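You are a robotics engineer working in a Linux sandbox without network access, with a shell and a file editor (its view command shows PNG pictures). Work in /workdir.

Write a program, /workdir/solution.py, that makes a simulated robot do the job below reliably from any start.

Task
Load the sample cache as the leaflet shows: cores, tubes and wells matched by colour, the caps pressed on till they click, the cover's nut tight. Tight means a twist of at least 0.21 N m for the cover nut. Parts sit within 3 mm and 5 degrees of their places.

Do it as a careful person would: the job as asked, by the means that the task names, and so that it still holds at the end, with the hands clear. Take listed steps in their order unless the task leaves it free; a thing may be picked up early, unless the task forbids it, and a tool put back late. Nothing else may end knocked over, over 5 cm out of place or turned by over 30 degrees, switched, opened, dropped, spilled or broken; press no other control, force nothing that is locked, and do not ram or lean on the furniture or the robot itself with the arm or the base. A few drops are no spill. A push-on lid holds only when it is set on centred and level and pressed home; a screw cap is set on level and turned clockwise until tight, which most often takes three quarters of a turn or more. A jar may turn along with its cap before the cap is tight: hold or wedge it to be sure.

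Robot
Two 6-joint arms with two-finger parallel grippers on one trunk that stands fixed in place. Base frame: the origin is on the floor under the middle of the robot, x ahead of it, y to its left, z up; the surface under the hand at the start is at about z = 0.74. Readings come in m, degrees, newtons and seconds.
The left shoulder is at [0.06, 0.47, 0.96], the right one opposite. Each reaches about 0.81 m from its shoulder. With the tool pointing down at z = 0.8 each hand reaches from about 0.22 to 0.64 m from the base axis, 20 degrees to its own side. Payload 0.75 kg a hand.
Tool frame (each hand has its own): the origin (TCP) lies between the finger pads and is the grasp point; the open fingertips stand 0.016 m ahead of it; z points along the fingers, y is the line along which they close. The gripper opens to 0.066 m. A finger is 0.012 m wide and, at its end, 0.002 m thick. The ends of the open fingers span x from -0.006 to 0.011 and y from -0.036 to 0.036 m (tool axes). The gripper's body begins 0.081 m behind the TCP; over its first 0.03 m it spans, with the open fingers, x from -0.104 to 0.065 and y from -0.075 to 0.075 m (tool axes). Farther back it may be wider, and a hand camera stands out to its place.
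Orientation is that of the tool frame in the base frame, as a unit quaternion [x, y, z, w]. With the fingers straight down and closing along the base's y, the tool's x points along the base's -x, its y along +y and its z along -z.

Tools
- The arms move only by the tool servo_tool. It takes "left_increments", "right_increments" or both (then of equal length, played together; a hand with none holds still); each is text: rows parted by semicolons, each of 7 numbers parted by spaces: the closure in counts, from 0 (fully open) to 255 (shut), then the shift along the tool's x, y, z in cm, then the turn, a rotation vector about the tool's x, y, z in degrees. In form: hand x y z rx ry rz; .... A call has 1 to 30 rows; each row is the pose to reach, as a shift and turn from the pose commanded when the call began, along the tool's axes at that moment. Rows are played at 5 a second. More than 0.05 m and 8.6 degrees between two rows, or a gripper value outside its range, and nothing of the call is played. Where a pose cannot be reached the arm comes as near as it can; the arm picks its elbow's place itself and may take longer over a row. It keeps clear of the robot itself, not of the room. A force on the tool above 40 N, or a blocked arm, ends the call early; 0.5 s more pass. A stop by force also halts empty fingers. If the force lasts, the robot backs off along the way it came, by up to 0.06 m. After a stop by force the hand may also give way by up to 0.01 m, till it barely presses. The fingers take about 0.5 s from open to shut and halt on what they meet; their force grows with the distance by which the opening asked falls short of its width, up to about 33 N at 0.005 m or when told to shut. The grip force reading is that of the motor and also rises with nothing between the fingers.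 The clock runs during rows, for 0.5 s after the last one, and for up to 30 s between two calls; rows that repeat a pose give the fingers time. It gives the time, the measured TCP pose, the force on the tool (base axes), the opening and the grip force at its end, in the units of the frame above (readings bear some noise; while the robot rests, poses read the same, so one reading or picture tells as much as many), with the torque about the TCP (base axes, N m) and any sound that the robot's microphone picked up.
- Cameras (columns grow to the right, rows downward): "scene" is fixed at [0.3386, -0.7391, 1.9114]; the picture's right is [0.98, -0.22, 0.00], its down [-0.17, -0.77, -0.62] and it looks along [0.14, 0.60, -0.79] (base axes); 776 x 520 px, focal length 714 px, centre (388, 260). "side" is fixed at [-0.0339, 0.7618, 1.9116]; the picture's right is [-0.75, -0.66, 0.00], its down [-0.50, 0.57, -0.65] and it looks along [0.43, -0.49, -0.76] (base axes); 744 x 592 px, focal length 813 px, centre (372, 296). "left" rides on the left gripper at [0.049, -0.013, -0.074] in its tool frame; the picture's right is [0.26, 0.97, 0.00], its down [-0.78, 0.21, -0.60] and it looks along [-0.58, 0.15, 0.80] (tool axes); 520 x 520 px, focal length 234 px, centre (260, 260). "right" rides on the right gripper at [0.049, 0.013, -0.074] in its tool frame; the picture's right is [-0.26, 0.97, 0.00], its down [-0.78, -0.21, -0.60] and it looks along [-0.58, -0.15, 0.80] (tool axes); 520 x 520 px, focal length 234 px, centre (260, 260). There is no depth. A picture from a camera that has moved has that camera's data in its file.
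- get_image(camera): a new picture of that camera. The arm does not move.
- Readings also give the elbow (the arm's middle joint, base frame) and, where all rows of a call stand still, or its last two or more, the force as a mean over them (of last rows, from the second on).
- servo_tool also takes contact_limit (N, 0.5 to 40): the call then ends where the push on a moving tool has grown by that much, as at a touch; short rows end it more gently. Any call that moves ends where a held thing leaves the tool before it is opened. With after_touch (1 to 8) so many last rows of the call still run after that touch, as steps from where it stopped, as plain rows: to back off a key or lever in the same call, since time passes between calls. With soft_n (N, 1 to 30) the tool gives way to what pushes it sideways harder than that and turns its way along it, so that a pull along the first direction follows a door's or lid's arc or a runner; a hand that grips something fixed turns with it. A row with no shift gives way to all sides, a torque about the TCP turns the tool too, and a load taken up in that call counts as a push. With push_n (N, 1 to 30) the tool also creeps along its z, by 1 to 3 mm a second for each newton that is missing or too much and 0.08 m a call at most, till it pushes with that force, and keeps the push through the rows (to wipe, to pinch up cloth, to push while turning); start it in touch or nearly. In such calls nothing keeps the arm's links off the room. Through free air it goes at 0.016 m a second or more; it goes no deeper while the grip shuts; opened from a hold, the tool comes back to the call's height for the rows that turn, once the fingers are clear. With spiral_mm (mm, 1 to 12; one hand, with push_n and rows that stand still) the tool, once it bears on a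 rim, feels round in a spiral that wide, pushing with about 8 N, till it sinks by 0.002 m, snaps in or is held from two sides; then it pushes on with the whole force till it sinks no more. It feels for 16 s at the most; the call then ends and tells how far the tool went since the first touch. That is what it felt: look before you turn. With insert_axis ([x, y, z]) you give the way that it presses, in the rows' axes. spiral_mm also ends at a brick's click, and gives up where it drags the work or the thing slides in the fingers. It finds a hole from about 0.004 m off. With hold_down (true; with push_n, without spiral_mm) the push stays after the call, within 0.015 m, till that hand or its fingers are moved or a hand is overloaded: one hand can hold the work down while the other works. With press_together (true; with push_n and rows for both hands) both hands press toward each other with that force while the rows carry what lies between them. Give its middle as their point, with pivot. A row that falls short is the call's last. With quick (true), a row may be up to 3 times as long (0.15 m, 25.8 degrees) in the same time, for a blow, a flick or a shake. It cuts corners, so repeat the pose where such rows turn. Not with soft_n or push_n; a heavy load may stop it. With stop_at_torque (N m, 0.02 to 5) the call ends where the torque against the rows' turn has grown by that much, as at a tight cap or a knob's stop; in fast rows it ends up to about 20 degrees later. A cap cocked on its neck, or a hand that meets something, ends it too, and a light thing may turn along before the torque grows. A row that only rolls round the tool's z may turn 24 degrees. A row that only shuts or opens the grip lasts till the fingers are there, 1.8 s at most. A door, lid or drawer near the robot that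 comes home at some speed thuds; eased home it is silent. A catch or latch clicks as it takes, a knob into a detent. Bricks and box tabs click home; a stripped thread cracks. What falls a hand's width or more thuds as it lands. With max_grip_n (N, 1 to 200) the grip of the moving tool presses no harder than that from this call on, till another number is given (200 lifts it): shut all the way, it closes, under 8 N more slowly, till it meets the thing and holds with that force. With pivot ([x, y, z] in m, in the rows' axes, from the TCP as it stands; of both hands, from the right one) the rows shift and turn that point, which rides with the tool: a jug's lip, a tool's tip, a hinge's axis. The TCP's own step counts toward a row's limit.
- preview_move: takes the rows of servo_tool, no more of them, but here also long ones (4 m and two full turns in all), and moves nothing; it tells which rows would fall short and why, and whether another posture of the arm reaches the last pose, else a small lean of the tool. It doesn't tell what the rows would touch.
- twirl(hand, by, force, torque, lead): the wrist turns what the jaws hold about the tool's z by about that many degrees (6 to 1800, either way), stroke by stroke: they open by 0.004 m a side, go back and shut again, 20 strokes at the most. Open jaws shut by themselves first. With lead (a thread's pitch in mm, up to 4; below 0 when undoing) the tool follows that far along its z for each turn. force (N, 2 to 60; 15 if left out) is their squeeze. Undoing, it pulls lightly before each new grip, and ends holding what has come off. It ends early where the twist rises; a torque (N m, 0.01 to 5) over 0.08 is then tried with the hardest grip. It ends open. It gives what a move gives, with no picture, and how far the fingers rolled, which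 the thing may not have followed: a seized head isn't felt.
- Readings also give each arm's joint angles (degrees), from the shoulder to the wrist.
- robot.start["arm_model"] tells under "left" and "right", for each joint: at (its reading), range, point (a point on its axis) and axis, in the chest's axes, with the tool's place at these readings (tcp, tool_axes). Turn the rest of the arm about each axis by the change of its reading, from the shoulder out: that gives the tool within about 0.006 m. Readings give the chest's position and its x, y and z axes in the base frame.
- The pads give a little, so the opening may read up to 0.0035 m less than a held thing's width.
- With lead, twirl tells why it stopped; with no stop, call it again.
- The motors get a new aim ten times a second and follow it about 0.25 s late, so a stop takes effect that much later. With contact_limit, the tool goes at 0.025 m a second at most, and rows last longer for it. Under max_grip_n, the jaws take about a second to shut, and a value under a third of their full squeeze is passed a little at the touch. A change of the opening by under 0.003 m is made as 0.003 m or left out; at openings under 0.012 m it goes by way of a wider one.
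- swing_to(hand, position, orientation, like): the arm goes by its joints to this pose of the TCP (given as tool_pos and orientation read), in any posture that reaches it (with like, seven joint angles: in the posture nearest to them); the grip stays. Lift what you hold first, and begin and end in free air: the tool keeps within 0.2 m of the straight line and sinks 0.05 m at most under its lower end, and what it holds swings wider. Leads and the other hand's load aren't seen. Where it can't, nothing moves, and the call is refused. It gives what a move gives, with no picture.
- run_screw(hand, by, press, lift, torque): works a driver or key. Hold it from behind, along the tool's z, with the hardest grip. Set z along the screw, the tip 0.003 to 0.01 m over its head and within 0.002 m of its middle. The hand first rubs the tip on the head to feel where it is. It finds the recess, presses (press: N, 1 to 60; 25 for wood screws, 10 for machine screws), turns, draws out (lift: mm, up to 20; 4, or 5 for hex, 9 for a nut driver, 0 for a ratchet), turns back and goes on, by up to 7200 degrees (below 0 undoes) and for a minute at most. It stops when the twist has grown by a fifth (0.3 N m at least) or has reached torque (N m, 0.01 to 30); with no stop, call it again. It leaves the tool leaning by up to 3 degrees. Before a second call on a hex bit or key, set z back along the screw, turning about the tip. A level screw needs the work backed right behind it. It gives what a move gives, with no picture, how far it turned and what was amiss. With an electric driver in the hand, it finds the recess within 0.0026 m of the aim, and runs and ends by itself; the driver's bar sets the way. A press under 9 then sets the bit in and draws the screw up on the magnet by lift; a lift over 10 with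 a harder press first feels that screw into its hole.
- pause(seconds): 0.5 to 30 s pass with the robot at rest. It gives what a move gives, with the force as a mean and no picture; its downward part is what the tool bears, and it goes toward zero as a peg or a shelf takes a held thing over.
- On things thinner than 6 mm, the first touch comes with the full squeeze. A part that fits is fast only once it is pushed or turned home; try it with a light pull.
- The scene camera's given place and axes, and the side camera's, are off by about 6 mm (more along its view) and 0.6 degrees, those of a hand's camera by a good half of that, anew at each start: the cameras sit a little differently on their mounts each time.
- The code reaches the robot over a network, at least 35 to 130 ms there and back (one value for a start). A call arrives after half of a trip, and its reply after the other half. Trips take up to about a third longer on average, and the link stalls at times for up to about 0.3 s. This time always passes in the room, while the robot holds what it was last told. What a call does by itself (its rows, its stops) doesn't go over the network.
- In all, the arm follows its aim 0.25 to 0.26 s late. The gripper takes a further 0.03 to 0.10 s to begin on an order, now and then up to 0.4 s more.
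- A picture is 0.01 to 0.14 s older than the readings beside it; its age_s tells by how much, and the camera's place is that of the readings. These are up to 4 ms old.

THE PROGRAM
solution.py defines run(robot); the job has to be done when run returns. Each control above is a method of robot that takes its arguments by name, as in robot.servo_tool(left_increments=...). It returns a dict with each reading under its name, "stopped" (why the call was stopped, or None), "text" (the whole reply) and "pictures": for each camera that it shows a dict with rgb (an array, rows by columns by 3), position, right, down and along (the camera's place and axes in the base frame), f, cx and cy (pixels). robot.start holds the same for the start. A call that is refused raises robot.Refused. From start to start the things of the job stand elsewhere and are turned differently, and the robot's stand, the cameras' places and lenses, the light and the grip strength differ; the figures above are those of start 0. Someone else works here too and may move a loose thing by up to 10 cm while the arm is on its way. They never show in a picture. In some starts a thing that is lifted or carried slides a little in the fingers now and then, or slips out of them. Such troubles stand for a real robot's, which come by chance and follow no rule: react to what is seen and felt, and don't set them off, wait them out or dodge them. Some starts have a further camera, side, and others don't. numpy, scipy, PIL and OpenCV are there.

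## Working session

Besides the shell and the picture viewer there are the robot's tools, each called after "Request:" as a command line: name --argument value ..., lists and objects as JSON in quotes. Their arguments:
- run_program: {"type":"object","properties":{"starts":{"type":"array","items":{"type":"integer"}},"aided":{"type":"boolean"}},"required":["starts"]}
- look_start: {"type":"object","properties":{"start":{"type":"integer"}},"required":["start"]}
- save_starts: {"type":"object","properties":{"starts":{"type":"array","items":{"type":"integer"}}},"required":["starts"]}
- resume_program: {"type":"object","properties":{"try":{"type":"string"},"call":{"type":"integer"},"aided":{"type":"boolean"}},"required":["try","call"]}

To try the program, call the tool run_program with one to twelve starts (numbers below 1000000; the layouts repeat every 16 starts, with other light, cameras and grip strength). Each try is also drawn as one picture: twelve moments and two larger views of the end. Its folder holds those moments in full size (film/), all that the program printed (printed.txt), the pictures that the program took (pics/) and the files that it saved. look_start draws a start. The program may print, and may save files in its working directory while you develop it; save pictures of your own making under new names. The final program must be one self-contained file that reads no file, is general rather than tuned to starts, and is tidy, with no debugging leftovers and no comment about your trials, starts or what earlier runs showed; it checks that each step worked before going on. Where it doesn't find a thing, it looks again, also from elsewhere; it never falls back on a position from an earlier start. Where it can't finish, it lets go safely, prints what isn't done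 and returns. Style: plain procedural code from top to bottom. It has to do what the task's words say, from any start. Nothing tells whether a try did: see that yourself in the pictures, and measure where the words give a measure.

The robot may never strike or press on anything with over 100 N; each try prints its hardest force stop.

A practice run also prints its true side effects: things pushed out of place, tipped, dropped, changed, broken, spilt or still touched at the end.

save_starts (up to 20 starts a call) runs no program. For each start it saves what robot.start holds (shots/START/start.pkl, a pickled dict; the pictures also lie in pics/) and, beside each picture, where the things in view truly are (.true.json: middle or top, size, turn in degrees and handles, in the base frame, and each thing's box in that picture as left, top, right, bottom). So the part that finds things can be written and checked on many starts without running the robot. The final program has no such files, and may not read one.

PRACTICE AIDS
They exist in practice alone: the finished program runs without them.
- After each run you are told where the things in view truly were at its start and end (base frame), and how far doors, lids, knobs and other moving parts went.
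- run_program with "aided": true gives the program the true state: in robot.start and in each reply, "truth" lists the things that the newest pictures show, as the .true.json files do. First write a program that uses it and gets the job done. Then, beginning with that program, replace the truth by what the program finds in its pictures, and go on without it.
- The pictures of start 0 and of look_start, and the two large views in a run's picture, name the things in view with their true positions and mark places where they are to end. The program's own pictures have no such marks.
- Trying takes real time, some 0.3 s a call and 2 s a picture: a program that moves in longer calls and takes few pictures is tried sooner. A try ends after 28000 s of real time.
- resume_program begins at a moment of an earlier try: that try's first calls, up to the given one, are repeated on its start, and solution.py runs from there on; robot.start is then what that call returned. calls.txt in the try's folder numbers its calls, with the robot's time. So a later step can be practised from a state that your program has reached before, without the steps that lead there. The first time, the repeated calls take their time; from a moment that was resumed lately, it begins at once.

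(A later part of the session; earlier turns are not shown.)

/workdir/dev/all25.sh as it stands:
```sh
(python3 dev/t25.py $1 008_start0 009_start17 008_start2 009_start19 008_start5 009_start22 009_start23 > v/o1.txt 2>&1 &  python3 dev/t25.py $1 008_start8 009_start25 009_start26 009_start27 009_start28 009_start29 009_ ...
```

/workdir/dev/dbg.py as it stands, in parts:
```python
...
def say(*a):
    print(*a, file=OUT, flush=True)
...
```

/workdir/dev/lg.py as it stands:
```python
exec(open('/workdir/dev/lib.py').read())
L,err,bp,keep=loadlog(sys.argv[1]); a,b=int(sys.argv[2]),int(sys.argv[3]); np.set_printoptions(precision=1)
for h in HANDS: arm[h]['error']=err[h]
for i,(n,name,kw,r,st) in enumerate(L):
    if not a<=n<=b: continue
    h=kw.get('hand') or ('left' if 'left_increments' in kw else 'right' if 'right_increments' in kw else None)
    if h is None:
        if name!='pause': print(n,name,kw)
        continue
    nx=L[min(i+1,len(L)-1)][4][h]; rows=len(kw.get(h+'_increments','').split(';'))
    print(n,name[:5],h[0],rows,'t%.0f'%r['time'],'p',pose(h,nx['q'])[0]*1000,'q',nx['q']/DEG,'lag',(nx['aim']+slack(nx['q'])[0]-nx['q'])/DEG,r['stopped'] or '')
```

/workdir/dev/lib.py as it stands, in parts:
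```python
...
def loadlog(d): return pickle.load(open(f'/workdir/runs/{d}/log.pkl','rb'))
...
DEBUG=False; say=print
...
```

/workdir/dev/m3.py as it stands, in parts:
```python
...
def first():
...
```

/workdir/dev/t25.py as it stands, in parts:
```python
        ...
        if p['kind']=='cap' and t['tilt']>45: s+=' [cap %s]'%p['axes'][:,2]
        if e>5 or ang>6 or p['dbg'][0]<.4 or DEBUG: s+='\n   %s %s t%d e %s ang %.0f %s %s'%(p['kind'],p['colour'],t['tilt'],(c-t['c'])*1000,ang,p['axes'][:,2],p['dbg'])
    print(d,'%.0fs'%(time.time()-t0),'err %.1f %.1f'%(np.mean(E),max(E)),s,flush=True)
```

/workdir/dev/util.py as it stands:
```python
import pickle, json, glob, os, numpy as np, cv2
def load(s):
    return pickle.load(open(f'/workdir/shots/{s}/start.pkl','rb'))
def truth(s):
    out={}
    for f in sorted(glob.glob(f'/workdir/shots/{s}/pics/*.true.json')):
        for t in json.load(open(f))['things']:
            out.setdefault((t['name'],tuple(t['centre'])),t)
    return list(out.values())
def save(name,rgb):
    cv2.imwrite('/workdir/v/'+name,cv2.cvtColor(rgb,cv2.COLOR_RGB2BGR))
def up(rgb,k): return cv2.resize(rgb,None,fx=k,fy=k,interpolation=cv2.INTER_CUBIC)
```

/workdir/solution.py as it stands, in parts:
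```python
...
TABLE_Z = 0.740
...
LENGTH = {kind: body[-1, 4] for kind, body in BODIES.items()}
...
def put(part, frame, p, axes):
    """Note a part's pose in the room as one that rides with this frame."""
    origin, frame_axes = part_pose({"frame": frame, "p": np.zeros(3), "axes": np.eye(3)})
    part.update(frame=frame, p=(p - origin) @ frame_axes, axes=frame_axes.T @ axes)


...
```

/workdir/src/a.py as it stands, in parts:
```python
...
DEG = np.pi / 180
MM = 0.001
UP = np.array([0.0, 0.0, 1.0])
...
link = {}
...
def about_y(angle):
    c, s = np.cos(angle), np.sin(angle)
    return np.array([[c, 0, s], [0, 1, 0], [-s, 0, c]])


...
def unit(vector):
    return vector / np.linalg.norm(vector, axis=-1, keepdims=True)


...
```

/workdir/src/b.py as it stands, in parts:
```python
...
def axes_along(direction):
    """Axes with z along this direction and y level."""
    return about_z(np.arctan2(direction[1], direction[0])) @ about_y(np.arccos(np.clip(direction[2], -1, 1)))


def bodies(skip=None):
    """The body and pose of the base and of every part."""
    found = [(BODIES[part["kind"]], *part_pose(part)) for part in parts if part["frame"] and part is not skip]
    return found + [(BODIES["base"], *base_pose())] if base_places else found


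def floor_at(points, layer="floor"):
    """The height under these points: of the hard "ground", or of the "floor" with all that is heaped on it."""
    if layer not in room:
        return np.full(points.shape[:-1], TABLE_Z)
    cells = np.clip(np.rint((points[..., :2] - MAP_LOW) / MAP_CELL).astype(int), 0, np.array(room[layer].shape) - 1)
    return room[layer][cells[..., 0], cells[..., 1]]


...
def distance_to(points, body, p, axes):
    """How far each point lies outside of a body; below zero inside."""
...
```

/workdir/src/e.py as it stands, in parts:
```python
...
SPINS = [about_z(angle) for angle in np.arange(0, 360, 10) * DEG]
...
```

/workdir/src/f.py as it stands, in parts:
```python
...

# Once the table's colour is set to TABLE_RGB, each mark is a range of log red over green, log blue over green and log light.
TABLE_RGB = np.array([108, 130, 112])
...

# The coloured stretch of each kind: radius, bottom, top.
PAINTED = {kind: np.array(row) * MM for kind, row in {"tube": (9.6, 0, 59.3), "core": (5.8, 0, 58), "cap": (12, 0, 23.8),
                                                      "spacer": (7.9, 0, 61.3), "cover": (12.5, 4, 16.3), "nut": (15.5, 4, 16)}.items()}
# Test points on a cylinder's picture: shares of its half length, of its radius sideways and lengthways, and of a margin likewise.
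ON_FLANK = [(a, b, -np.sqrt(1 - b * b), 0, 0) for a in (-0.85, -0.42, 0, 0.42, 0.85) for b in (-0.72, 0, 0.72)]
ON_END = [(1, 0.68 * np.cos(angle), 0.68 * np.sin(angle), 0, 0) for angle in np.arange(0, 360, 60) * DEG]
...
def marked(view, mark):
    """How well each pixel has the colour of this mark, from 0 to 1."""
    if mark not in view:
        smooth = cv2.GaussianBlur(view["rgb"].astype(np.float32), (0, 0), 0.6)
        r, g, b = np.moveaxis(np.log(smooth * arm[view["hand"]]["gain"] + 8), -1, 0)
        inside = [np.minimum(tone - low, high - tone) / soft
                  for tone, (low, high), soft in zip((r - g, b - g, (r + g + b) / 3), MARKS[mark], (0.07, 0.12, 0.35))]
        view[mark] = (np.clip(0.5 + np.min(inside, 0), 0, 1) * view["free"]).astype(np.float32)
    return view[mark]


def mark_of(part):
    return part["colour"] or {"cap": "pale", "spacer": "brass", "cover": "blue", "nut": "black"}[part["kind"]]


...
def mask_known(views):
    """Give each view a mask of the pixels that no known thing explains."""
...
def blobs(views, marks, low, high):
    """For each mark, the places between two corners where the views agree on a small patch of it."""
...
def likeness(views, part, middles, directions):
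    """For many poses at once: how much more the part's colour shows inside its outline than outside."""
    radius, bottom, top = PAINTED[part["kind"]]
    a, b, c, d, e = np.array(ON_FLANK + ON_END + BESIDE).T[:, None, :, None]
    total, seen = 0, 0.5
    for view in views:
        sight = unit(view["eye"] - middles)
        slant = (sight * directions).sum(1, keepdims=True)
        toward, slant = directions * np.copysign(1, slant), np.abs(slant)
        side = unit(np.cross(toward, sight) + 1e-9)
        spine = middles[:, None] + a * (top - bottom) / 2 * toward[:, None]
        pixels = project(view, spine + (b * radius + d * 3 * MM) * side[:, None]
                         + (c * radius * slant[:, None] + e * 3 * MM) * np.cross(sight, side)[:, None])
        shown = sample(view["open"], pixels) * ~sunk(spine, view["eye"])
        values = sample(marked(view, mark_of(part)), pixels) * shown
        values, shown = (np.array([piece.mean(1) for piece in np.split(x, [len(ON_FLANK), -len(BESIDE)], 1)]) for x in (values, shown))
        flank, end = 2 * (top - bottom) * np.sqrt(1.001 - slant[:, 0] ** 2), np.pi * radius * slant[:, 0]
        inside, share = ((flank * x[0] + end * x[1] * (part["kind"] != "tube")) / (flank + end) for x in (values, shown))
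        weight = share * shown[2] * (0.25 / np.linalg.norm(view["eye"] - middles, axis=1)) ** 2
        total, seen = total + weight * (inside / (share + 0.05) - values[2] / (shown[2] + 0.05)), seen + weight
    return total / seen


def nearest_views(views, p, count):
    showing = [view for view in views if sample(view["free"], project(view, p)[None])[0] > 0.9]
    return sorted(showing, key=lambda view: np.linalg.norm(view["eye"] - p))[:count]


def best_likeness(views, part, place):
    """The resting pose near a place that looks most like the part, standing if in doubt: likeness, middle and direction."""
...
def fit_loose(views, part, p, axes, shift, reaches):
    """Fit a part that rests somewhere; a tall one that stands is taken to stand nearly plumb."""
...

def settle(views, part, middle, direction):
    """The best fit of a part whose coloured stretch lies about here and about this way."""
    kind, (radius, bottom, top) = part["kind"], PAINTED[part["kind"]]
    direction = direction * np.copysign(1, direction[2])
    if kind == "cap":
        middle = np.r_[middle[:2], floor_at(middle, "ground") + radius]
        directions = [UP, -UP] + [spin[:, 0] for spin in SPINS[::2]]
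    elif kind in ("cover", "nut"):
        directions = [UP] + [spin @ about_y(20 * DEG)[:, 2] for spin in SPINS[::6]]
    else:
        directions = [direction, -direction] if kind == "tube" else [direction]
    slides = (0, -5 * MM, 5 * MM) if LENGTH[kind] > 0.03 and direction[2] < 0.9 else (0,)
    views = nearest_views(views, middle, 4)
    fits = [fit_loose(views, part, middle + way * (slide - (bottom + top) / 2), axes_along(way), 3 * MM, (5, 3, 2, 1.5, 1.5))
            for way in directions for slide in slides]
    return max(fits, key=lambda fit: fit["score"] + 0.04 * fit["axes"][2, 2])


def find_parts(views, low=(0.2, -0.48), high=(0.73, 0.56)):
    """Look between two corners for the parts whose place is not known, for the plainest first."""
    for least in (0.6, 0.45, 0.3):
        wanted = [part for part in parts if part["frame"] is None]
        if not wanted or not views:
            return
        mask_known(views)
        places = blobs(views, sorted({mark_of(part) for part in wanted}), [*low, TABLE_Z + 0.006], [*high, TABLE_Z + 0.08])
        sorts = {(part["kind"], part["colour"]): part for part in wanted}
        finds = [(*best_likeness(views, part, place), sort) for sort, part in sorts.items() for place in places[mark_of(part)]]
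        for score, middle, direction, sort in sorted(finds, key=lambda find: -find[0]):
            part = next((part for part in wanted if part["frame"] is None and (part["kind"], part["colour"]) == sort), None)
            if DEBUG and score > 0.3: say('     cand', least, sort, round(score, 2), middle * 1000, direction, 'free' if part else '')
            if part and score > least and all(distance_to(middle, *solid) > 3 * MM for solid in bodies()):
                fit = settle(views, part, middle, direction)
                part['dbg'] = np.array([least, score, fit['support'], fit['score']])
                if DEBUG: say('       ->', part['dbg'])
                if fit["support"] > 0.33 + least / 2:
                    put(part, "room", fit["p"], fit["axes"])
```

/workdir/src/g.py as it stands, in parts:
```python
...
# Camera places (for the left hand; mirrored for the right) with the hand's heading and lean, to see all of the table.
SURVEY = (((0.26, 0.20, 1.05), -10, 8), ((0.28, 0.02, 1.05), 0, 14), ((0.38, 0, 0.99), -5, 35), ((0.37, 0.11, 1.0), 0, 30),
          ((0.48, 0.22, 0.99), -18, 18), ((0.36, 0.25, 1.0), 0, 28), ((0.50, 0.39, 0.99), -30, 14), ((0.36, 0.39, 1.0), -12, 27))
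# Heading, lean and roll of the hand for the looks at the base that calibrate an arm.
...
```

View /workdir/v/a.png

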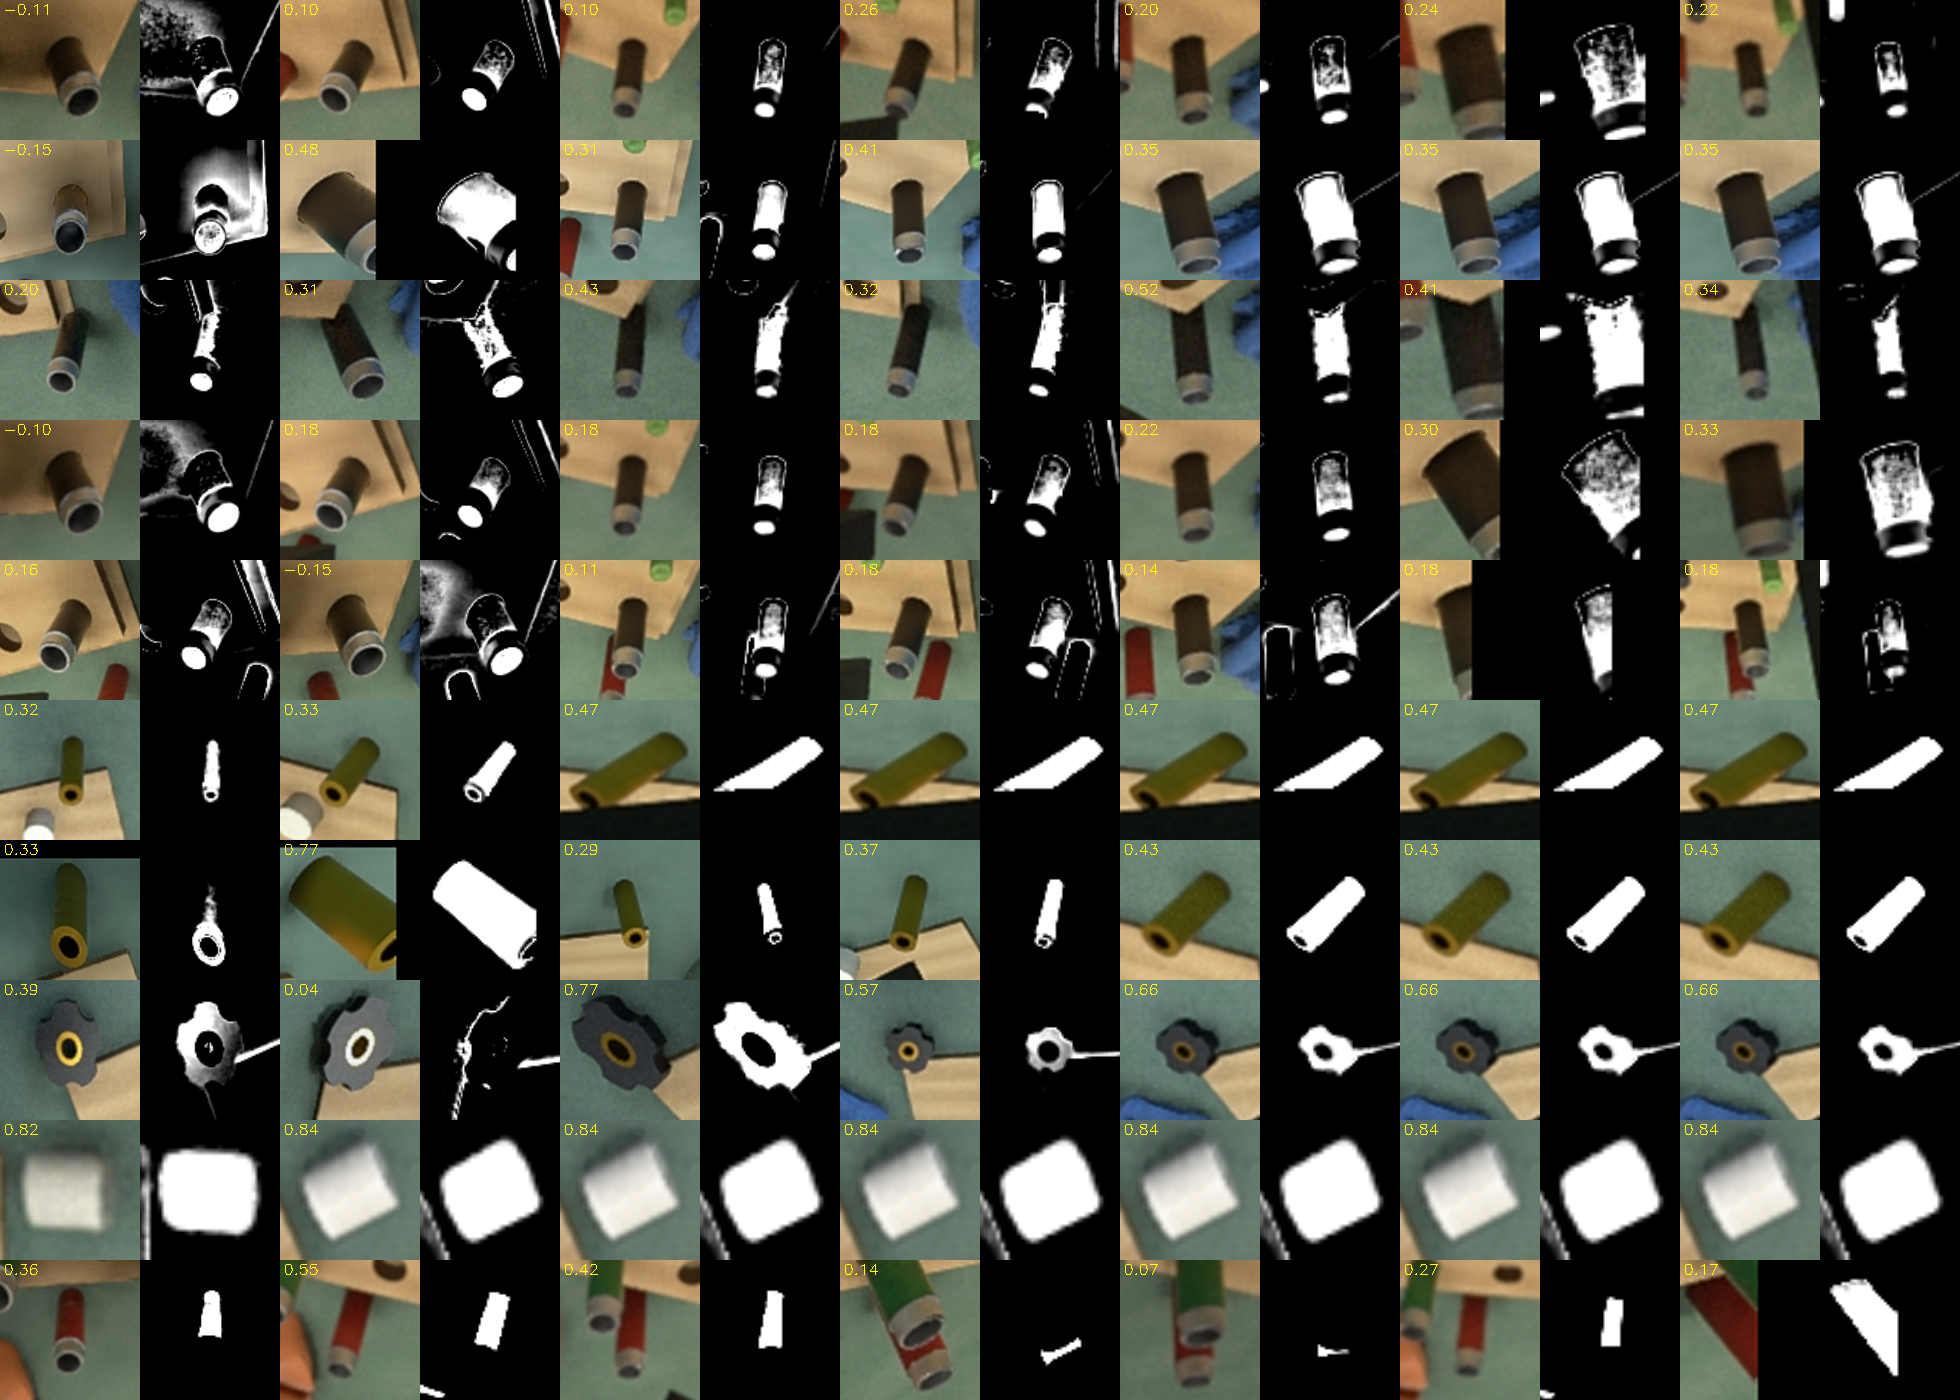

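```bash
cd /workdir; export OMP_NUM_THREADS=1 OPENBLAS_NUM_THREADS=1; python3 - <<'EOF'
s=open('/workdir/src/f.py').read()
a=s.index('# Once the table'); b=s.index('# The coloured stretch')
s=s[:a]+'''# With the table's colour set to TABLE_RGB, a mark is one or two ranges of log red to green, log blue to green and log light.
TABLE_RGB = np.array([108, 130, 112])
MARKS = {"table": [((-0.38, -0.07), (-0.33, 0.03), (3.4, 5.6))],
         "wood": [((0.08, 0.42), (-0.9, -0.22), (3.9, 9))],
         "pale": [((-0.09, 0.12), (-0.26, 0.14), (4.4, 9))],
         "black": [((-0.1, 0.12), (-0.22, 0.14), (0, 4.7)), ((-0.15, 0.45), (-0.7, 0.14), (0, 4.05))],
         "green": [((-1.3, -0.1), (-1.1, -0.4), (3.2, 9))],
         "red": [((0.62, 2), (-1, -0.1), (3.2, 4.65))],
         "brass": [((-0.1, 0.6), (-3, -0.9), (3.2, 9))],
         "blue": [((-0.9, -0.25), (0.3, 1), (3.8, 9))],
         "hollow": [((-9, 9), (-9, 9), (0, 4.05))]}

'''+s[b:]
s=s.replace('''        inside = [np.minimum(tone - low, high - tone) / soft
                  for tone, (low, high), soft in zip((r - g, b - g, (r + g + b) / 3), MARKS[mark], (0.07, 0.12, 0.35))]
        view[mark] = (np.clip(0.5 + np.min(inside, 0), 0, 1)''','''        inside = [[np.minimum(tone - low, high - tone) / soft
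                   for tone, (low, high), soft in zip((r - g, b - g, (r + g + b) / 3), ranges, (0.07, 0.12, 0.35))] for ranges in MARKS[mark]]
        view[mark] = (np.clip(0.5 + np.min(inside, 1).max(0), 0, 1)''')
s=s.replace('(-0.72, 0, 0.72)','(-0.62, 0, 0.62)').replace('total, seen = 0, 0.5','total, seen = 0, 0.25')
a=s.index('def find_parts')
s=s[:a]+'''def find_parts(views, low=(0.2, -0.48), high=(0.73, 0.56)):
    """Look between two corners for the parts whose place is not known, for the plainest first."""
    for least in (1.4, 1.2, 1.0):
        wanted = [part for part in parts if part["frame"] is None]
        if not wanted or not views:
            return
        mask_known(views)
        places = blobs(views, sorted({mark_of(part) for part in wanted}), [*low, TABLE_Z + 0.006], [*high, TABLE_Z + 0.08])
        finds = []
        for sort, part in {(part["kind"], part["colour"]): part for part in wanted}.items():
            poses = sorted((best_likeness(views, part, place) for place in places[mark_of(part)]), key=lambda entry: -entry[0])
            for score, middle, direction in poses[:5 if part["kind"] == "cap" else 3]:
                if score > max(least - 1.1, 0.2):
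                    fit = settle(views, part, middle, direction)
                    finds.append((score + fit["score"], fit, sort))
                    fit['dbg'] = np.array([least, score, fit['support'], score + fit['score']])
        for score, fit, sort in sorted(finds, key=lambda find: -find[0]):
            part = next((part for part in wanted if part["frame"] is None and (part["kind"], part["colour"]) == sort), None)
            middle = fit["p"] + fit["axes"][:, 2] * LENGTH[sort[0]] / 2
            apart = all(distance_to(middle, *solid) > 3 * MM for solid in bodies())
            if DEBUG and apart: say('     cand', sort, fit['dbg'], middle * 1000, fit['axes'][:, 2], 'free' if part else '')
            if not part and apart: link['false'] = max(link.get('false', 0), score)
            if part and score > least and apart:
                part['dbg'] = fit['dbg']
                put(part, "room", fit["p"], fit["axes"])
'''
open('/workdir/src/f.py','w').write(s)
s=open('/workdir/dev/t25.py').read()
s=s.replace("p['dbg'][0]<.4","p['dbg'][3]<1.3").replace("max(E)),s,","max(E)),'false %.2f'%link.pop('false',0),s,")
open('/workdir/dev/t25.py','w').write(s)
EOF
bash dev/all25.sh x;  bash dev/all25.sh r
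```

```text
008_start0 13s err 0.8 1.4 false 0.87 
009_start17 13s err 1.1 1.9 false 0.86 
008_start2 13s err 0.9 2.3 false 0.93  [cap [-1.    0.02 -0.03]]
009_start19 17s err 2.8 5.9 false 0.97 
   tube black t0 e [3.4  0.1  4.82] ang 173 [-0.12 -0.04 -0.99] [1.   0.62 0.53 1.09] [cap [-0.99  0.1  -0.04]]
008_start5 18s err 1.9 2.6 false 1.06 
   nut None t14 e [-2.18  0.33  0.46] ang 0 [-0.26  0.01  0.96] [1.2  0.56 0.76 1.29]
009_start22 19s err 1.9 5.8 false 0.94  [cap [-0.98 -0.21  0.01]] [cap [-0.  0.  1.]]
   cap None t89 e [-5.55 -1.57 -0.26] ang 88 [-0.  0.  1.] [1.2  0.66 0.61 1.33]
009_start23 16s err 2.0 11.1 false 0.91 
   tube black t0 e [ -1.09  -0.47 -11.02] ang 0 [-0.  0.  1.] [1.   0.57 0.61 1.1 ]
008_start8 17s err 3.9 15.3 false 0.96 
   tube black t0 e [-2.32 -0.85 15.09] ang 1 [-0.    0.01  1.  ] [1.   0.57 0.45 1.06] [cap [-0.98  0.18 -0.08]]
009_start25 16s err 1.2 1.6 false 1.09 
009_start26 18s err 1.3 2.2 false 0.86  [cap [0.04 1.   0.01]]
009_start27 15s err 2.0 5.5 false 0.81 
   tube black t71 e [ 3.47 -2.53 -3.41] ang 11 [0.04 0.99 0.16] [1.2  0.62 0.67 1.41]
009_start28 16s err 1.1 2.2 false 0.85 
009_start29 14s err 2.2 3.9 false 0.87 
009_start31 14s err 1.2 2.3 false 0.88  [cap [-0.99 -0.14 -0.02]]
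010_start4 17s err 2.6 17.5 false 0.88 
   tube black t0 e [-0.7   0.02 17.5 ] ang 3 [ 0.05 -0.01  1.  ] [1.   0.64 0.41 1.09]
008_start0 26s err 1.5 6.7 false 0.94 
   cover None t0 e [-5.34  1.56  3.76] ang 2 [0.02 0.03 1.  ] [1.2  0.68 0.65 1.32]
   nut None t0 e [-1.89  1.23  3.2 ] ang 8 [ 0.02 -0.14  0.99] [1.   0.66 0.49 1.13]
009_start17 16s err 1.3 2.8 false 1.07 
008_start2 16s err 1.8 5.2 false 0.92  [cap [-1.    0.04 -0.03]]
   cover None t0 e [-3.22  0.45  3.8 ] ang 1 [0.02 0.   1.  ] [1.4  0.7  0.73 1.42]
   nut None t0 e [-2.88 -0.17  4.32] ang 11 [0.11 0.16 0.98] [1.4  0.84 0.62 1.43]
009_start19 14s err 2.9 5.0 false 0.99  [cap [-0.99  0.09 -0.04]]
   nut None t0 e [-4.59 -0.99  1.83] ang 1 [-0.01 -0.01  1.  ] [1.4  0.86 0.73 1.56]
008_start5 18s err 2.9 10.6 false 0.94 
   tube black t72 e [ 5.91 -2.25 -8.57] ang 15 [0.09 0.99 0.06] [1.2  0.58 0.63 1.28]
   nut None t14 e [-2.7   0.82  2.42] ang 3 [-0.22  0.04  0.97] [1.2  0.54 0.71 1.21]
009_start22 25s err 4.5 5.4 false 0.73  [cap [-0.98 -0.19 -0.04]]
   cap None t88 e [ 5.41 -0.28 -0.24] ang 4 [-0.98 -0.19 -0.04] [1.2  0.76 0.52 1.33] MISSING cap None
009_start23 22s err 2.5 14.1 false 0.85 
   tube black t0 e [ 1.06 -0.42 14.02] ang 2 [ 0.03 -0.01  1.  ] [1.   0.56 0.47 1.04]
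008_start8 26s err 3.6 15.6 false 0.93 
   tube black t0 e [-1.73 -0.77 15.5 ] ang 1 [0.02 0.   1.  ] [1.   0.6  0.48 1.12] MISSING cap None
009_start25 18s err 3.0 8.9 false 0.94 
   tube red t0 e [-2.61 -1.85 -8.33] ang 0 [-0.  0.  1.] [1.2  0.71 0.52 1.22]
   tube black t73 e [-3.35 -2.02  3.36] ang 4 [0.1  0.92 0.37] [1.2  0.6  0.64 1.39]
   core red t0 e [-2.18 -2.05 -3.12] ang 0 [ 0. -0.  1.] [1.   0.68 0.53 1.18]
   core green t0 e [-3.32 -2.04 -2.43] ang 0 [ 0.   -0.01  1.  ] [1.2  0.63 0.63 1.22]
   core black t0 e [-1.52 -1.44 -2.55] ang 0 [0. 0. 1.] [1.   0.69 0.42 1.09]
009_start26 19s err 2.3 15.6 false 0.91 
   tube black t0 e [ 0.17 -0.52 15.63] ang 3 [ 0.05 -0.02  1.  ] [1.   0.66 0.47 1.15] [cap [ 0.06  1.   -0.  ]]
   nut None t16 e [-0.96 -0.76  1.11] ang 3 [-0.33 -0.03  0.95] [1.   0.6  0.59 1.17]
009_start27 20s err 2.0 10.4 false 0.94 
   tube red t0 e [ -0.51  -0.51 -10.35] ang 0 [-0. -0.  1.] [1.   0.66 0.56 1.19]
009_start28 18s err 1.4 3.0 false 0.95 
009_start29 21s err 2.1 4.5 false 0.84 
009_start31 18s err 3.2 7.1 false 0.89  [cap [-0.99 -0.12 -0.02]]
   spacer None t90 e [-1.9   2.07 -1.5 ] ang 1 [-0.03  1.   -0.  ] [1.   0.58 0.61 1.15]
   nut None t34 e [-5.32  2.7   3.87] ang 1 [-0.37 -0.38  0.85] [1.4  0.72 0.73 1.43]
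010_start4 16s err 1.8 9.1 false 0.90 
   tube black t0 e [-1.36  0.12 -9.03] ang 1 [ 0.01 -0.01  1.  ] [1.   0.56 0.56 1.11]
```

```bash
cd /workdir; export OMP_NUM_THREADS=1 OPENBLAS_NUM_THREADS=1; python3 - <<'EOF'
s=open('/workdir/src/f.py').read()
a=s.index('def settle'); b=s.index('def find_parts')
s=s[:a]+'''def settle(views, part, middle, direction):
    """The best fit of a part whose coloured stretch lies about here and about this way."""
    kind, (radius, bottom, top) = part["kind"], PAINTED[part["kind"]]
    views, direction, half = nearest_views(views, middle, 4), direction * np.copysign(1, direction[2]), (bottom + top) / 2
    sight = sum(unit(view["eye"] - middle) for view in views) + 1e-3 * UP

    def at_height(z):
        return middle + sight * (z - middle[2]) / sight[2]

    ground = floor_at(middle, "ground")
    if kind == "cap":
        starts = [(at_height(ground + radius), way) for way in [UP, -UP] + [spin[:, 0] for spin in SPINS[::2]]]
    elif kind in ("cover", "nut"):
        starts = [(middle, way) for way in [UP] + [spin @ about_y(20 * DEG)[:, 2] for spin in SPINS[::6]]]
    elif direction[2] > 0.8:
        starts = [(at_height(z + half), UP) for z in (TABLE_Z, BOARD_Z, HOLDER_Z) if z <= max(ground, BOARD_Z)] + [(middle, direction)]
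    else:
        ways = (direction, -direction) if kind == "tube" else (direction,)
        starts = [(middle + slide * MM * way, unit(way + pitch * UP)) for way in ways for slide, pitch in ((0, 0), (-5, 0), (5, 0), (0, -0.2), (0, 0.2))]
    fits = [fit_loose(views, part, place - way * half, axes_along(way), 3 * MM, (5, 3, 2, 1.5, 1.5)) for place, way in starts]
    return max(fits, key=lambda fit: fit["score"] + 0.04 * fit["axes"][2, 2])


'''+s[b:]
open('/workdir/src/f.py','w').write(s)
s=open('/workdir/src/g.py').read()
s=s.replace('''SURVEY = (((0.26, 0.20, 1.05), -10, 8), ((0.28, 0.02, 1.05), 0, 14), ((0.38, 0, 0.99), -5, 35), ((0.37, 0.11, 1.0), 0, 30),
          ((0.48, 0.22, 0.99), -18, 18), ((0.36, 0.25, 1.0), 0, 28), ((0.50, 0.39, 0.99), -30, 14), ((0.36, 0.39, 1.0), -12, 27))''',
'''SURVEY = (((0.26, 0.20, 1.05), -10, 8), ((0.28, 0.02, 1.05), 0, 14), ((0.35, 0.03, 0.98), 0, 10), ((0.38, 0, 0.99), -5, 35),
          ((0.37, 0.11, 1.0), 0, 30), ((0.36, 0.20, 0.98), -10, 6), ((0.48, 0.22, 0.99), -18, 18), ((0.36, 0.25, 1.0), 0, 28),
          ((0.50, 0.39, 0.99), -30, 14), ((0.36, 0.39, 1.0), -12, 27))''')
open('/workdir/src/g.py','w').write(s)
EOF
bash dev/all25.sh x
```

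```text
008_start0 22s err 0.8 1.4 false 0.88 
009_start17 17s err 1.1 1.7 false 0.86 
008_start2 17s err 0.9 2.3 false 0.92  [cap [-1.    0.02 -0.04]]
009_start19 21s err 3.5 15.0 false 0.98 
   tube black t0 e [ 2.65 -0.11 14.74] ang 1 [0.01 0.01 1.  ] [1.   0.62 0.46 1.09] [cap [-0.99  0.1  -0.04]]
008_start5 19s err 1.9 2.5 false 1.06 
   nut None t14 e [-2.18  0.33  0.46] ang 0 [-0.26  0.01  0.96] [1.2  0.56 0.76 1.29]
009_start22 22s err 1.7 3.9 false 0.92  [cap [-0.98 -0.21  0.  ]] [cap [-0.  0.  1.]]
   cap None t89 e [-3.41 -1.53 -1.02] ang 88 [-0.  0.  1.] [1.2  0.66 0.59 1.31]
009_start23 22s err 2.1 11.2 false 0.90 
   tube black t0 e [ -1.06  -0.45 -11.18] ang 0 [-0.  0.  1.] [1.   0.57 0.61 1.1 ]
008_start8 28s err 3.9 15.8 false 0.95 
   tube black t0 e [-2.18 -1.16 15.62] ang 0 [ 0. -0.  1.] [1.   0.59 0.45 1.09] [cap [-0.98  0.17 -0.06]]
009_start25 18s err 1.1 1.6 false 1.09 
009_start26 19s err 1.2 2.3 false 1.01  [cap [ 0.06  1.   -0.  ]]
009_start27 20s err 1.7 2.8 false 0.83 
009_start28 18s err 1.0 2.2 false 0.92 
009_start29 16s err 2.2 3.9 false 0.88 
009_start31 18s err 1.2 2.3 false 0.89  [cap [-0.99 -0.14 -0.02]]
010_start4 20s err 2.5 16.1 false 0.88 
   tube black t0 e [-1.21  0.11 16.03] ang 0 [ 0.01 -0.    1.  ] [1.   0.62 0.49 1.14]
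```

```bash
cd /workdir; export OMP_NUM_THREADS=1 OPENBLAS_NUM_THREADS=1; python3 - <<'EOF'
s=open('/workdir/src/f.py').read()
s=s.replace('''    sight = sum(unit(view["eye"] - middle) for view in views) + 1e-3 * UP

    def at_height(z):
        return middle + sight * (z - middle[2]) / sight[2]

''','')
s=s.replace('at_height(ground + radius)','np.r_[middle[:2], ground + radius]').replace('at_height(z + half)','np.r_[middle[:2], z + half]')
open('/workdir/src/f.py','w').write(s)
EOF
bash dev/all25.sh x
```

```text
008_start0 18s err 0.8 1.4 false 0.87 
009_start17 13s err 1.1 1.8 false 0.86 
008_start2 12s err 0.9 2.3 false 0.93  [cap [-1.    0.02 -0.03]]
009_start19 13s err 2.5 3.7 false 0.97  [cap [-0.99  0.1  -0.04]]
008_start5 17s err 1.8 2.5 false 0.96 
   nut None t14 e [-2.18  0.33  0.46] ang 0 [-0.26  0.01  0.96] [1.2  0.56 0.76 1.29]
009_start22 17s err 1.9 5.8 false 0.94  [cap [-0.98 -0.21  0.01]] [cap [-0.  0.  1.]]
   cap None t89 e [-5.55 -1.57 -0.26] ang 88 [-0.  0.  1.] [1.2  0.66 0.61 1.33]
009_start23 12s err 1.2 1.6 false 0.91 
008_start8 20s err 2.8 4.7 false 0.96  [cap [-0.98  0.17 -0.06]]
009_start25 14s err 1.1 1.6 false 1.09 
009_start26 16s err 1.2 2.2 false 1.01  [cap [0.04 1.   0.01]]
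009_start27 17s err 1.7 2.8 false 0.83 
009_start28 14s err 1.0 2.2 false 0.87 
009_start29 12s err 2.2 3.9 false 0.87 
009_start31 13s err 1.2 2.3 false 0.88  [cap [-0.99 -0.14 -0.02]]
010_start4 16s err 1.3 2.2 false 0.67 
```

```bash
cd /workdir; export OMP_NUM_THREADS=1 OPENBLAS_NUM_THREADS=1; cat > dev/t29.py <<'EOF'
exec(open('/workdir/dev/lib.py').read())
L,err,bp,keep=loadlog('011_start23')
seen=set()
for n,name,kw,r,a in L:
    if name not in seen: seen.add(name); print(name,[k for k in r if k not in('text',)]); print(r['text'][:700] if name=='get_image' else '')
for n,name,kw,r,a in L:
    if r.get('stopped') or 'heard' in r['text']: print(n,r['stopped'],[l for l in r['text'].split('\n') if 'heard' in l])
EOF
python3 dev/t29.py; grep -A22 "== cap" runs/011_start23/out.txt | head -60; cat runs/012_start23/out.txt | cut -c1-230 | tail -42
```

```text
swing_to ['stopped', 'time', 'left_tool_pos', 'left_orientation', 'left_wrist_force', 'left_moment', 'left_grip_width', 'left_grip_force', 'left_joint angles', 'left_elbow', 'right_tool_pos', 'right_orientation', 'right_wrist_force', 'right_moment', 'right_grip_width', 'right_grip_force', 'right_joint angles', 'right_elbow', 'chest position', 'chest axes', 'truth', 'pictures']

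pause ['stopped', 'time', 'left_tool_pos', 'left_orientation', 'left_wrist_force', 'left_mean force', 'left_moment', 'left_grip_width', 'left_grip_force', 'left_joint angles', 'left_elbow', 'right_tool_pos', 'right_orientation', 'right_wrist_force', 'right_mean force', 'right_moment', 'right_grip_width', 'right_grip_force', 'right_joint angles', 'right_elbow', 'chest position', 'chest axes', 'truth', 'pictures']

get_image ['stopped', 'taken', 'truth', 'pictures']
taken
servo_tool ['stopped', 'time', 'left_tool_pos', 'left_orientation', 'left_wrist_force', 'left_mean force', 'left_moment', 'left_grip_width', 'left_grip_force', 'left_joint angles', 'left_elbow', 'right_tool_pos', 'right_orientation', 'right_wrist_force', 'right_mean force', 'right_moment', 'right_grip_width', 'right_grip_force', 'right_joint angles', 'right_elbow', "left joints allow a turn about the tool's z of", 'chest position', 'chest axes', 'truth', 'pictures']

twirl ['stopped', 'time', 'left_tool_pos', 'left_orientation', 'left_wrist_force', 'left_mean force', 'left_moment', 'left_grip_width', 'left_grip_force', 'left_joint angles', 'left_elbow', 'right_tool_pos', 'right_orientation', 'right_wrist_force', 'right_mean force', 'right_moment', 'right_grip_width', 'right_grip_force', 'right_joint angles', 'right_elbow', 'chest position', 'chest axes', 'fingers rolled', 'strokes', 'truth', 'pictures']

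310 None ['heard: snap']
346 None ['heard: snap']
382 None ['heard: snap']
== cap None call 281
  refit [ 0.75  0.45 -0.52] [-0.29 -0.53] 193 0.95
  down right [ 47.67  58.53  53.07   1.77  61.62 -35.95] off [-0.27  0.9  -0.93] [-0.    0.19  0.1 ] F [0.5, 1.5, 1.2]
  shut 0.0223 off [ 0.21  0.37 -1.29] [-0.11 -0.06  0.22] F [-0.2, 1.1, 4.9]
  up 0.0223 [ 1.82  0.17 20.31]
  sw 10 [-65.85  -6.02 130.03  24.33  25.32 -35.51]
  base True True [ 0.31  0.15 -0.  ]
  refit [-0.13 -0.26 -0.32] [0.42 0.34] 60 0.81
   truth [-0.68  0.33  0.22] tilt 1 z [0.827, 0.852] base [-0.26  0.01] -63.0
  mouth off [-0.32 -0.98 -0.68] [-0.35  0.03  0.06] F [0.4, 0.3, 2.0]
  in 0.004 off [-0.57 -1.04  0.09] [ 0.03 -0.1  -0.02] F [0.1, 1.0, 1.9]
  in 0.008 off [-0.41  0.28  0.34] [ 0.1   0.03 -0.03] F [-2.9, -5.8, 0.8]
  in 0.012 off [0.41 0.12 1.98] [ 0.05 -0.24  0.07] F [-2.6, -1.8, 5.4]
  press 5 10.1 off [ 0.41  0.02 -0.11] [ 0.05 -0.24  0.07] F [-1.0, -0.8, 9.8] 0.0223
  press 10 10.1 off [ 0.37 -0.15 -0.02] [ 0.23 -0.08  0.19] F [1.2, 0.3, 14.9] 0.0223
  press 15 10.2 off [ 0.2  -0.82 -0.06] [-0.04  0.1  -0.16] F [-0.8, -0.9, 20.0] 0.0223
  > 310 servo_tool ['heard: snap']
  press 20 11.7 off [-0.21 -0.75 -1.54] [-0.14 -0.06  0.02] F [-0.4, -1.5, 22.6] 0.022
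  press 25 12.9 off [-0.81 -1.39 -1.15] [-0.25  0.23  0.28] F [-1.4, -4.1, 26.5] 0.022
  press 30 23.6 off [ -2.56  -3.51 -10.68] [-1.03  0.7   0.06] F [1.7, 5.6, 24.0] 0.022
   truth [-0.33 -0.11  0.8 ] tilt 0 z [0.808, 0.832] base [-0.26  0.01] -63.0
== cap None call 317
  refit [ 0.7   0.67 -0.28] [-0.23 -0.23] 192 0.92
  down right [40.66 52.3  63.83 -3.82 55.42 -3.98] off [-0.45 -0.04 -0.71] [-0.21  0.3  -0.  ] F [0.0, 0.9, 2.8]
  shut 0.022 off [-0.55  0.06 -1.3 ] [-0.22  0.28  0.14] F [-3.0, -2.6, 4.1]
  up 0.022 [ 1.01 -0.45 20.44]
  sw 39 [-88.24  11.77 106.47  41.63  52.54 -85.99]
  base True True [-0.36 -0.06  0.13]
  refit [-0.42 -0.36  0.09] [2.19 3.76] 80 0.7
   truth [-0.78  0.06  0.21] tilt 0 z [0.829, 0.853] base [0.13 0.04] -63.0
  mouth off [-0.38 -2.41 -0.79] [-0.24 -0.17  0.19] F [3.2, 6.3, -2.4]
  in 0.004 off [ 0.44 -0.18  1.99] [ 0.17 -0.19 -0.09] F [-1.7, -2.5, 1.4]
  in 0.008 off [-0.48 -1.27  1.19] [ 0.04 -0.02 -0.12] F [0.3, 0.4, 2.8]
  in 0.012 off [-0.21 -0.15  3.03] [ 0.07  0.11 -0.02] F [-3.7, -4.4, 3.3]
  press 5 9.1 off [-0.36 -0.63 -0.13] [-0.08  0.18 -0.17] F [-0.9, -1.7, 8.0] 0.022
  press 10 9.6 off [-0.53 -1.05 -0.46] [-0.28  0.08 -0.19] F [0.5, 0.1, 14.5] 0.022
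  press 15 9.9 off [-0.67 -0.97 -0.26] [-0.13  0.04 -0.3 ] F [-1.0, -0.7, 19.2] 0.022
  > 346 servo_tool ['heard: snap']
  press 20 11.4 off [-0.75 -1.46 -1.5 ] [-0.18  0.15 -0.46] F [1.3, 0.4, 22.5] 0.022
  press 25 12.5 off [-0.48 -1.94 -1.15] [-0.14  0.26 -0.3 ] F [2.0, 3.3, 25.0] 0.022
  press 30 22.5 off [-1.47 -4.43 -9.87] [-0.93  0.83 -0.29] F [3.1, 2.3, 23.8] 0.022
   truth [-0.36  1.01  0.8 ] tilt 0 z [0.808, 0.832] base [0.13 0.04] -63.0
== cap None call 353
  refit [ 1.08  0.35 -0.07] [-0.11  0.2 ] 193 0.79
  down right [36.71 41.94 84.55 -4.57 45.35 -1.55] off [ 0.13 -0.29 -0.06] [-0.12  0.21 -0.13] F [0.2, 0.5, 2.3]
  shut 0.022 off [ 0.13 -0.6  -0.36] [-0.11  0.21 -0.24] F [0.0, 0.0, 1.6]
  up 0.022 [ 1.28  0.55 21.35]
  sw -67 [-34.66  28.15  81.04 -33.14  79.82 106.11]
  base True True [-0.03  0.03 -0.03]
  refit [ 0.1  0.6 -0.7] [-2.19  2.96] 80 0.91
   truth [ 0.84 -0.4   0.58] tilt 1 z [0.828, 0.853] base [0.09 0.05] -63.0
  mouth off [ 1.04 -1.31 -0.21] [ 0.18 -0.14  0.03] F [4.7, 8.9, -1.5]
  in 0.004 off [1.25 1.07 2.33] [ 0.38 -0.23 -0.03] F [-3.0, -6.7, 4.5]
  in 0.008 off [1.13 2.26 6.4 ] [ 0.73 -0.26 -0.08] F [1.5, 1.0, 11.9]
  in 0.012 off [0.91 1.44 8.28] [ 0.9  -0.48 -0.06] F [1.6, 3.7, 2.1]
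  press 5 9.2 off [-1.38 -3.38 -5.48] [-0.66  0.16  0.31] F [-2.2, -4.5, 0.4] 0.022
  press 10 10.7 off [-0.54 -1.   -1.51] [ 0.05  0.24 -0.2 ] F [1.9, 0.9, 14.7] 0.022
  > 382 servo_tool ['heard: snap']
  press 15 11.7 off [ 0.54 -1.38 -1.05] [-0.15  0.32 -0.16] F [1.5, -0.3, 20.6] 0.022
  press 20 11.8 off [ 0.54 -1.48 -0.11] [-0.15  0.32 -0.17] F [0.2, 0.4, 23.4] 0.022
== nut None call 444
  refit [1.61 0.36 0.63] [-0.56 -0.07] 213 0.69
  down right [29.1  42.78 82.48 -5.25 55.95  3.47] off [-0.42 -0.51 -0.07] [-0.13  0.14  0.12] F [-5.0, -2.4, 2.1]
  shut 0.031 off [ 0.65  0.64 -0.3 ] [ 0.14 -0.03 -0.36] F [-5.1, -3.3, 2.2]
  up 0.031 [ 0.89 -0.32 19.19]
  sw 38 [-87.79   2.82 108.76  38.6   57.99 -81.18]
  base True True [-0.12  0.09 -0.16]
  refit [-0.29  0.52  1.58] [0.24 0.46] 121 0.74
   truth [ 0.03  0.55 -1.9 ] tilt 1 z [0.875, 0.892] base [0.11 0.18] -63.0
  mouth off [-0.3  -0.89 -0.56] [-0.11  0.05 -0.17] F [0.1, 0.6, 1.0]
  in off [-0.59 -0.87  3.41] [-0.27  0.07  0.  ] F [-2.2, -3.6, 11.7]
call 469
stroke 0 152 [-0.23, 0.1, 0.06] off [ 0.22 -0.08 -0.66] [ 0.34 -0.45  0.13] F [0.0, -0.5, 13.4] 0.0302  0 z [0.857, 0.873] base [0.11 0.18] -63 471
   back off [-0.47 -0.92 -6.85] [ 0.06 -0.05  0.01] F [-1.8, -4.1, 1.1]
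   shut off [-0.18 -0.12 -0.21] [ 0.18 -0.   -0.16] F [2.7, 4.7, -0.4]
stroke 1 299 [-0.06, 0.04, 0.05] off [ 1.46 -3.39  0.3 ] [-0.53  0.27 -0.3 ] F [1.7, 1.1, -1.3] 0.0313  0 z [0.856, 0.872] base [ 1.11 -3.82] - 477
   back off [1.76 0.93 5.24] [ 0.5  -0.27 -0.11] F [5.4, 10.1, -0.4]
   shut off [ 2.62 -2.93 -1.29] [-0.14 -0.11 -0.07] F [-1.5, -7.0, 3.1]
stroke 2 299 [-0.13, 0.25, 0.07] off [ 1.37 -2.32 -1.18] [-0.47  0.05 -0.14] F [-0.9, -2.1, 3.1] 0.031  0 z [0.855, 0.871] base [ 1.11 -3.82] - 483
   back off [-1.02 -2.   -5.03] [-0.34  0.11  0.04] F [-0.3, 0.5, 0.2]
   shut off [ 2.3  -2.81  0.46] [-0.32  0.11 -0.25] F [2.4, 1.5, -1.6]
stroke 3 299 [-0.16, 0.03, 0.04] off [-0.54 -2.27  0.73] [-0.47  0.36 -0.13] F [-0.7, -1.4, -6.4] 0.0302  0 z [0.854, 0.87] base [-0.89 -2.82] -7 489
   back off [0.47 0.87 5.38] [ 0.55 -0.02 -0.14] F [2.5, 6.5, -0.3]
   shut off [ 0.06 -3.26 -0.87] [-0.22 -0.34 -0.19] F [-0.9, -4.1, 4.4]
stroke 4 299 [-0.15, 0.19, 0.02] off [-0.59 -2.23 -1.27] [-0.71 -0.04  0.17] F [-0.9, -4.8, 2.9] 0.0302  0 z [0.853, 0.869] base [-0.89 -2.82] - 495
   back off [-1.05 -1.81 -3.81] [-0.54  0.03  0.15] F [-2.3, -5.2, -0.4]
   shut off [ 1.3  -2.21  0.04] [-0.31  0.09 -0.28] F [0.4, -0.9, -1.9]
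stroke 5 299 [-0.3, 0.01, 0.05] off [-0.29 -0.9   1.05] [-0.06  0.11 -0.06] F [1.3, 2.4, -4.6] 0.0302  0 z [0.852, 0.868] base [ 0.11 -2.82] - 501
   back off [1.19 1.85 5.75] [ 0.58 -0.14 -0.11] F [4.4, 9.1, -0.8]
   shut off [ 2.31 -1.87  0.41] [-0.21 -0.35 -0.26] F [-2.8, -7.1, 1.5]
stroke 6 299 [-0.08, -0.06, 0.01] off [-0.01 -0.55 -0.11] [-0.24 -0.2   0.16] F [0.4, -2.4, 3.9] 0.031  0 z [0.851, 0.867] base [ 0.11 -2.82] - 507
   back off [-1.24 -1.4  -4.12] [-0.57  0.13  0.14] F [0.0, 0.7, 0.1]
   shut off [ 3.17 -1.02  0.86] [-0.05  0.01 -0.18] F [1.9, 4.7, -0.2]
  ! 512 servo_tool stopped in row 24 (right hand): the torque grew by the amount asked; the commanded pose is now the measured one
stroke 7 268 [0.05, -0.23, -0.13] off [-1.99 -0.11  2.24] [0.06 0.06 0.13] F [-1.9, -4.1, -0.7] 0.0295  0 z [0.85, 0.866] base [ 2.11 -4.82] -7 513
more 121.3 [-0.12, 0.1, 0.11] 0.0292  0 z [0.85, 0.866] base [ 2.11 -4.82] -76.0
more 125.2 [0.13, -0.12, 0.1] 0.0284  0 z [0.85, 0.866] base [ 2.11 -4.82] -76.0
more 128.8 [0.14, 0.0, 0.18] 0.0281  0 z [0.85, 0.866] base [ 1.11 -4.82] -76.0
more 132.1 [0.11, -0.05, 0.32] 0.0277  1 z [0.85, 0.867] base [ 1.11 -5.82] -76.0
more 136.2 [0.2, -0.14, 0.27] 0.0266 ilt 1 z [0.85, 0.867] base [ 1.11 -5.82] -76.0
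more 139.6 [0.1, -0.09, 0.38] 0.0263 ilt 1 z [0.85, 0.867] base [ 1.11 -5.82] -76.0
calls 525 real 225
```

```bash
cd /workdir; export OMP_NUM_THREADS=1 OPENBLAS_NUM_THREADS=1; python3 dev/lg.py 012_start23 505 525; grep -l "!" runs/*/out.txt; grep -h "  !" runs/*/out.txt | cut -c1-200 | head
```

```text
505 servo r 2 t639 p [307.9   1.7 871.7] q [  64.    41.9   62.7   -5.4   77.4 -147.6] lag [ 0.3  1.1  0.2  0.3 -0.2 -0.2] 
506 servo r 25 t645 p [305.6   3.1 870.2] q [ 64.3  42.1  62.6  -5.3  77.3 151.5] lag [ 0.   0.9  0.3  0.1 -0.2  0.3] 
507 get_image {'camera': 'scene'}
508 servo r 2 t646 p [304.9   3.1 867.3] q [ 64.4  42.4  62.6  -5.3  77.3 151.7] lag [-0.   0.5  0.3  0.2 -0.1  0.1] 
509 servo r 14 t649 p [304.3   2.2 866.1] q [  64.3   42.4   62.9   -5.1   77.2 -148.1] lag [ 0.   0.6  0.  -0.  -0.1 -0.1] 
510 servo r 2 t650 p [307.2   3.8 870.6] q [  64.    42.3   62.1   -4.8   77.5 -148.3] lag [ 0.1 -1.1  0.1  0.  -0.3  0.2] 
511 servo r 2 t652 p [308.7   2.6 871.1] q [  63.9   42.2   62.2   -5.    77.6 -148.3] lag [ 0.2 -1.  -0.   0.2 -0.3  0.2] 
512 servo r 26 t658 p [303.6   3.5 871.6] q [ 64.4  41.7  62.9  -4.9  77.2 119.3] lag [0. 0. 0. 0. 0. 0.] stopped in row 24 (right hand): the torque grew by the amount asked; the commanded pose is now the measured one
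513 get_image {'camera': 'scene'}
514 servo r 5 t660 p [303.6   3.9 871.4] q [ 64.4  41.8  62.9  -5.   77.2 121.3] lag [-0.1 -0.1  0.1  0.1  0.   2. ] 
515 get_image {'camera': 'scene'}
516 servo r 5 t661 p [303.4   5.2 871.6] q [ 64.4  41.8  62.8  -4.8  76.9 125.2] lag [-0.1 -0.1  0.1 -0.1  0.3  2.1] 
517 get_image {'camera': 'scene'}
518 servo r 5 t663 p [303.2   5.5 871.9] q [ 64.5  41.8  62.8  -4.8  76.9 128.8] lag [-0.1 -0.   0.1 -0.1  0.3  2.6] 
519 get_image {'camera': 'scene'}
520 servo r 5 t665 p [303.1   5.6 872.1] q [ 64.5  41.8  62.8  -4.9  77.  132.1] lag [-0.1 -0.   0.2  0.   0.2  3.3] 
521 get_image {'camera': 'scene'}
522 servo r 5 t666 p [303.1   6.4 872.5] q [ 64.5  41.8  62.7  -4.8  76.9 136.2] lag [-0.1 -0.   0.3 -0.1  0.3  3.1] 
523 get_image {'camera': 'scene'}
524 servo r 5 t668 p [303.4   6.3 872.7] q [ 64.6  41.8  62.7  -5.   76.8 139.6] lag [-0.2 -0.   0.3  0.1  0.4  3.8] 
525 get_image {'camera': 'scene'}
runs/007_start0/out.txt
runs/007_start14/out.txt
runs/008_start2/out.txt
runs/012_start23/out.txt
  ! 106 servo_tool stopped in row 3 (left hand): the arm was blocked; the commanded pose is now the measured one
  ! 60 servo_tool stopped in row 2 (left hand): the arm was blocked; the commanded pose is now the measured one
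  ! 63 servo_tool stopped in row 4 (left hand): the held thing left the tool; the commanded pose is now the measured one
  ! 512 servo_tool stopped in row 24 (right hand): the torque grew by the amount asked; the commanded pose is now the measured one
```

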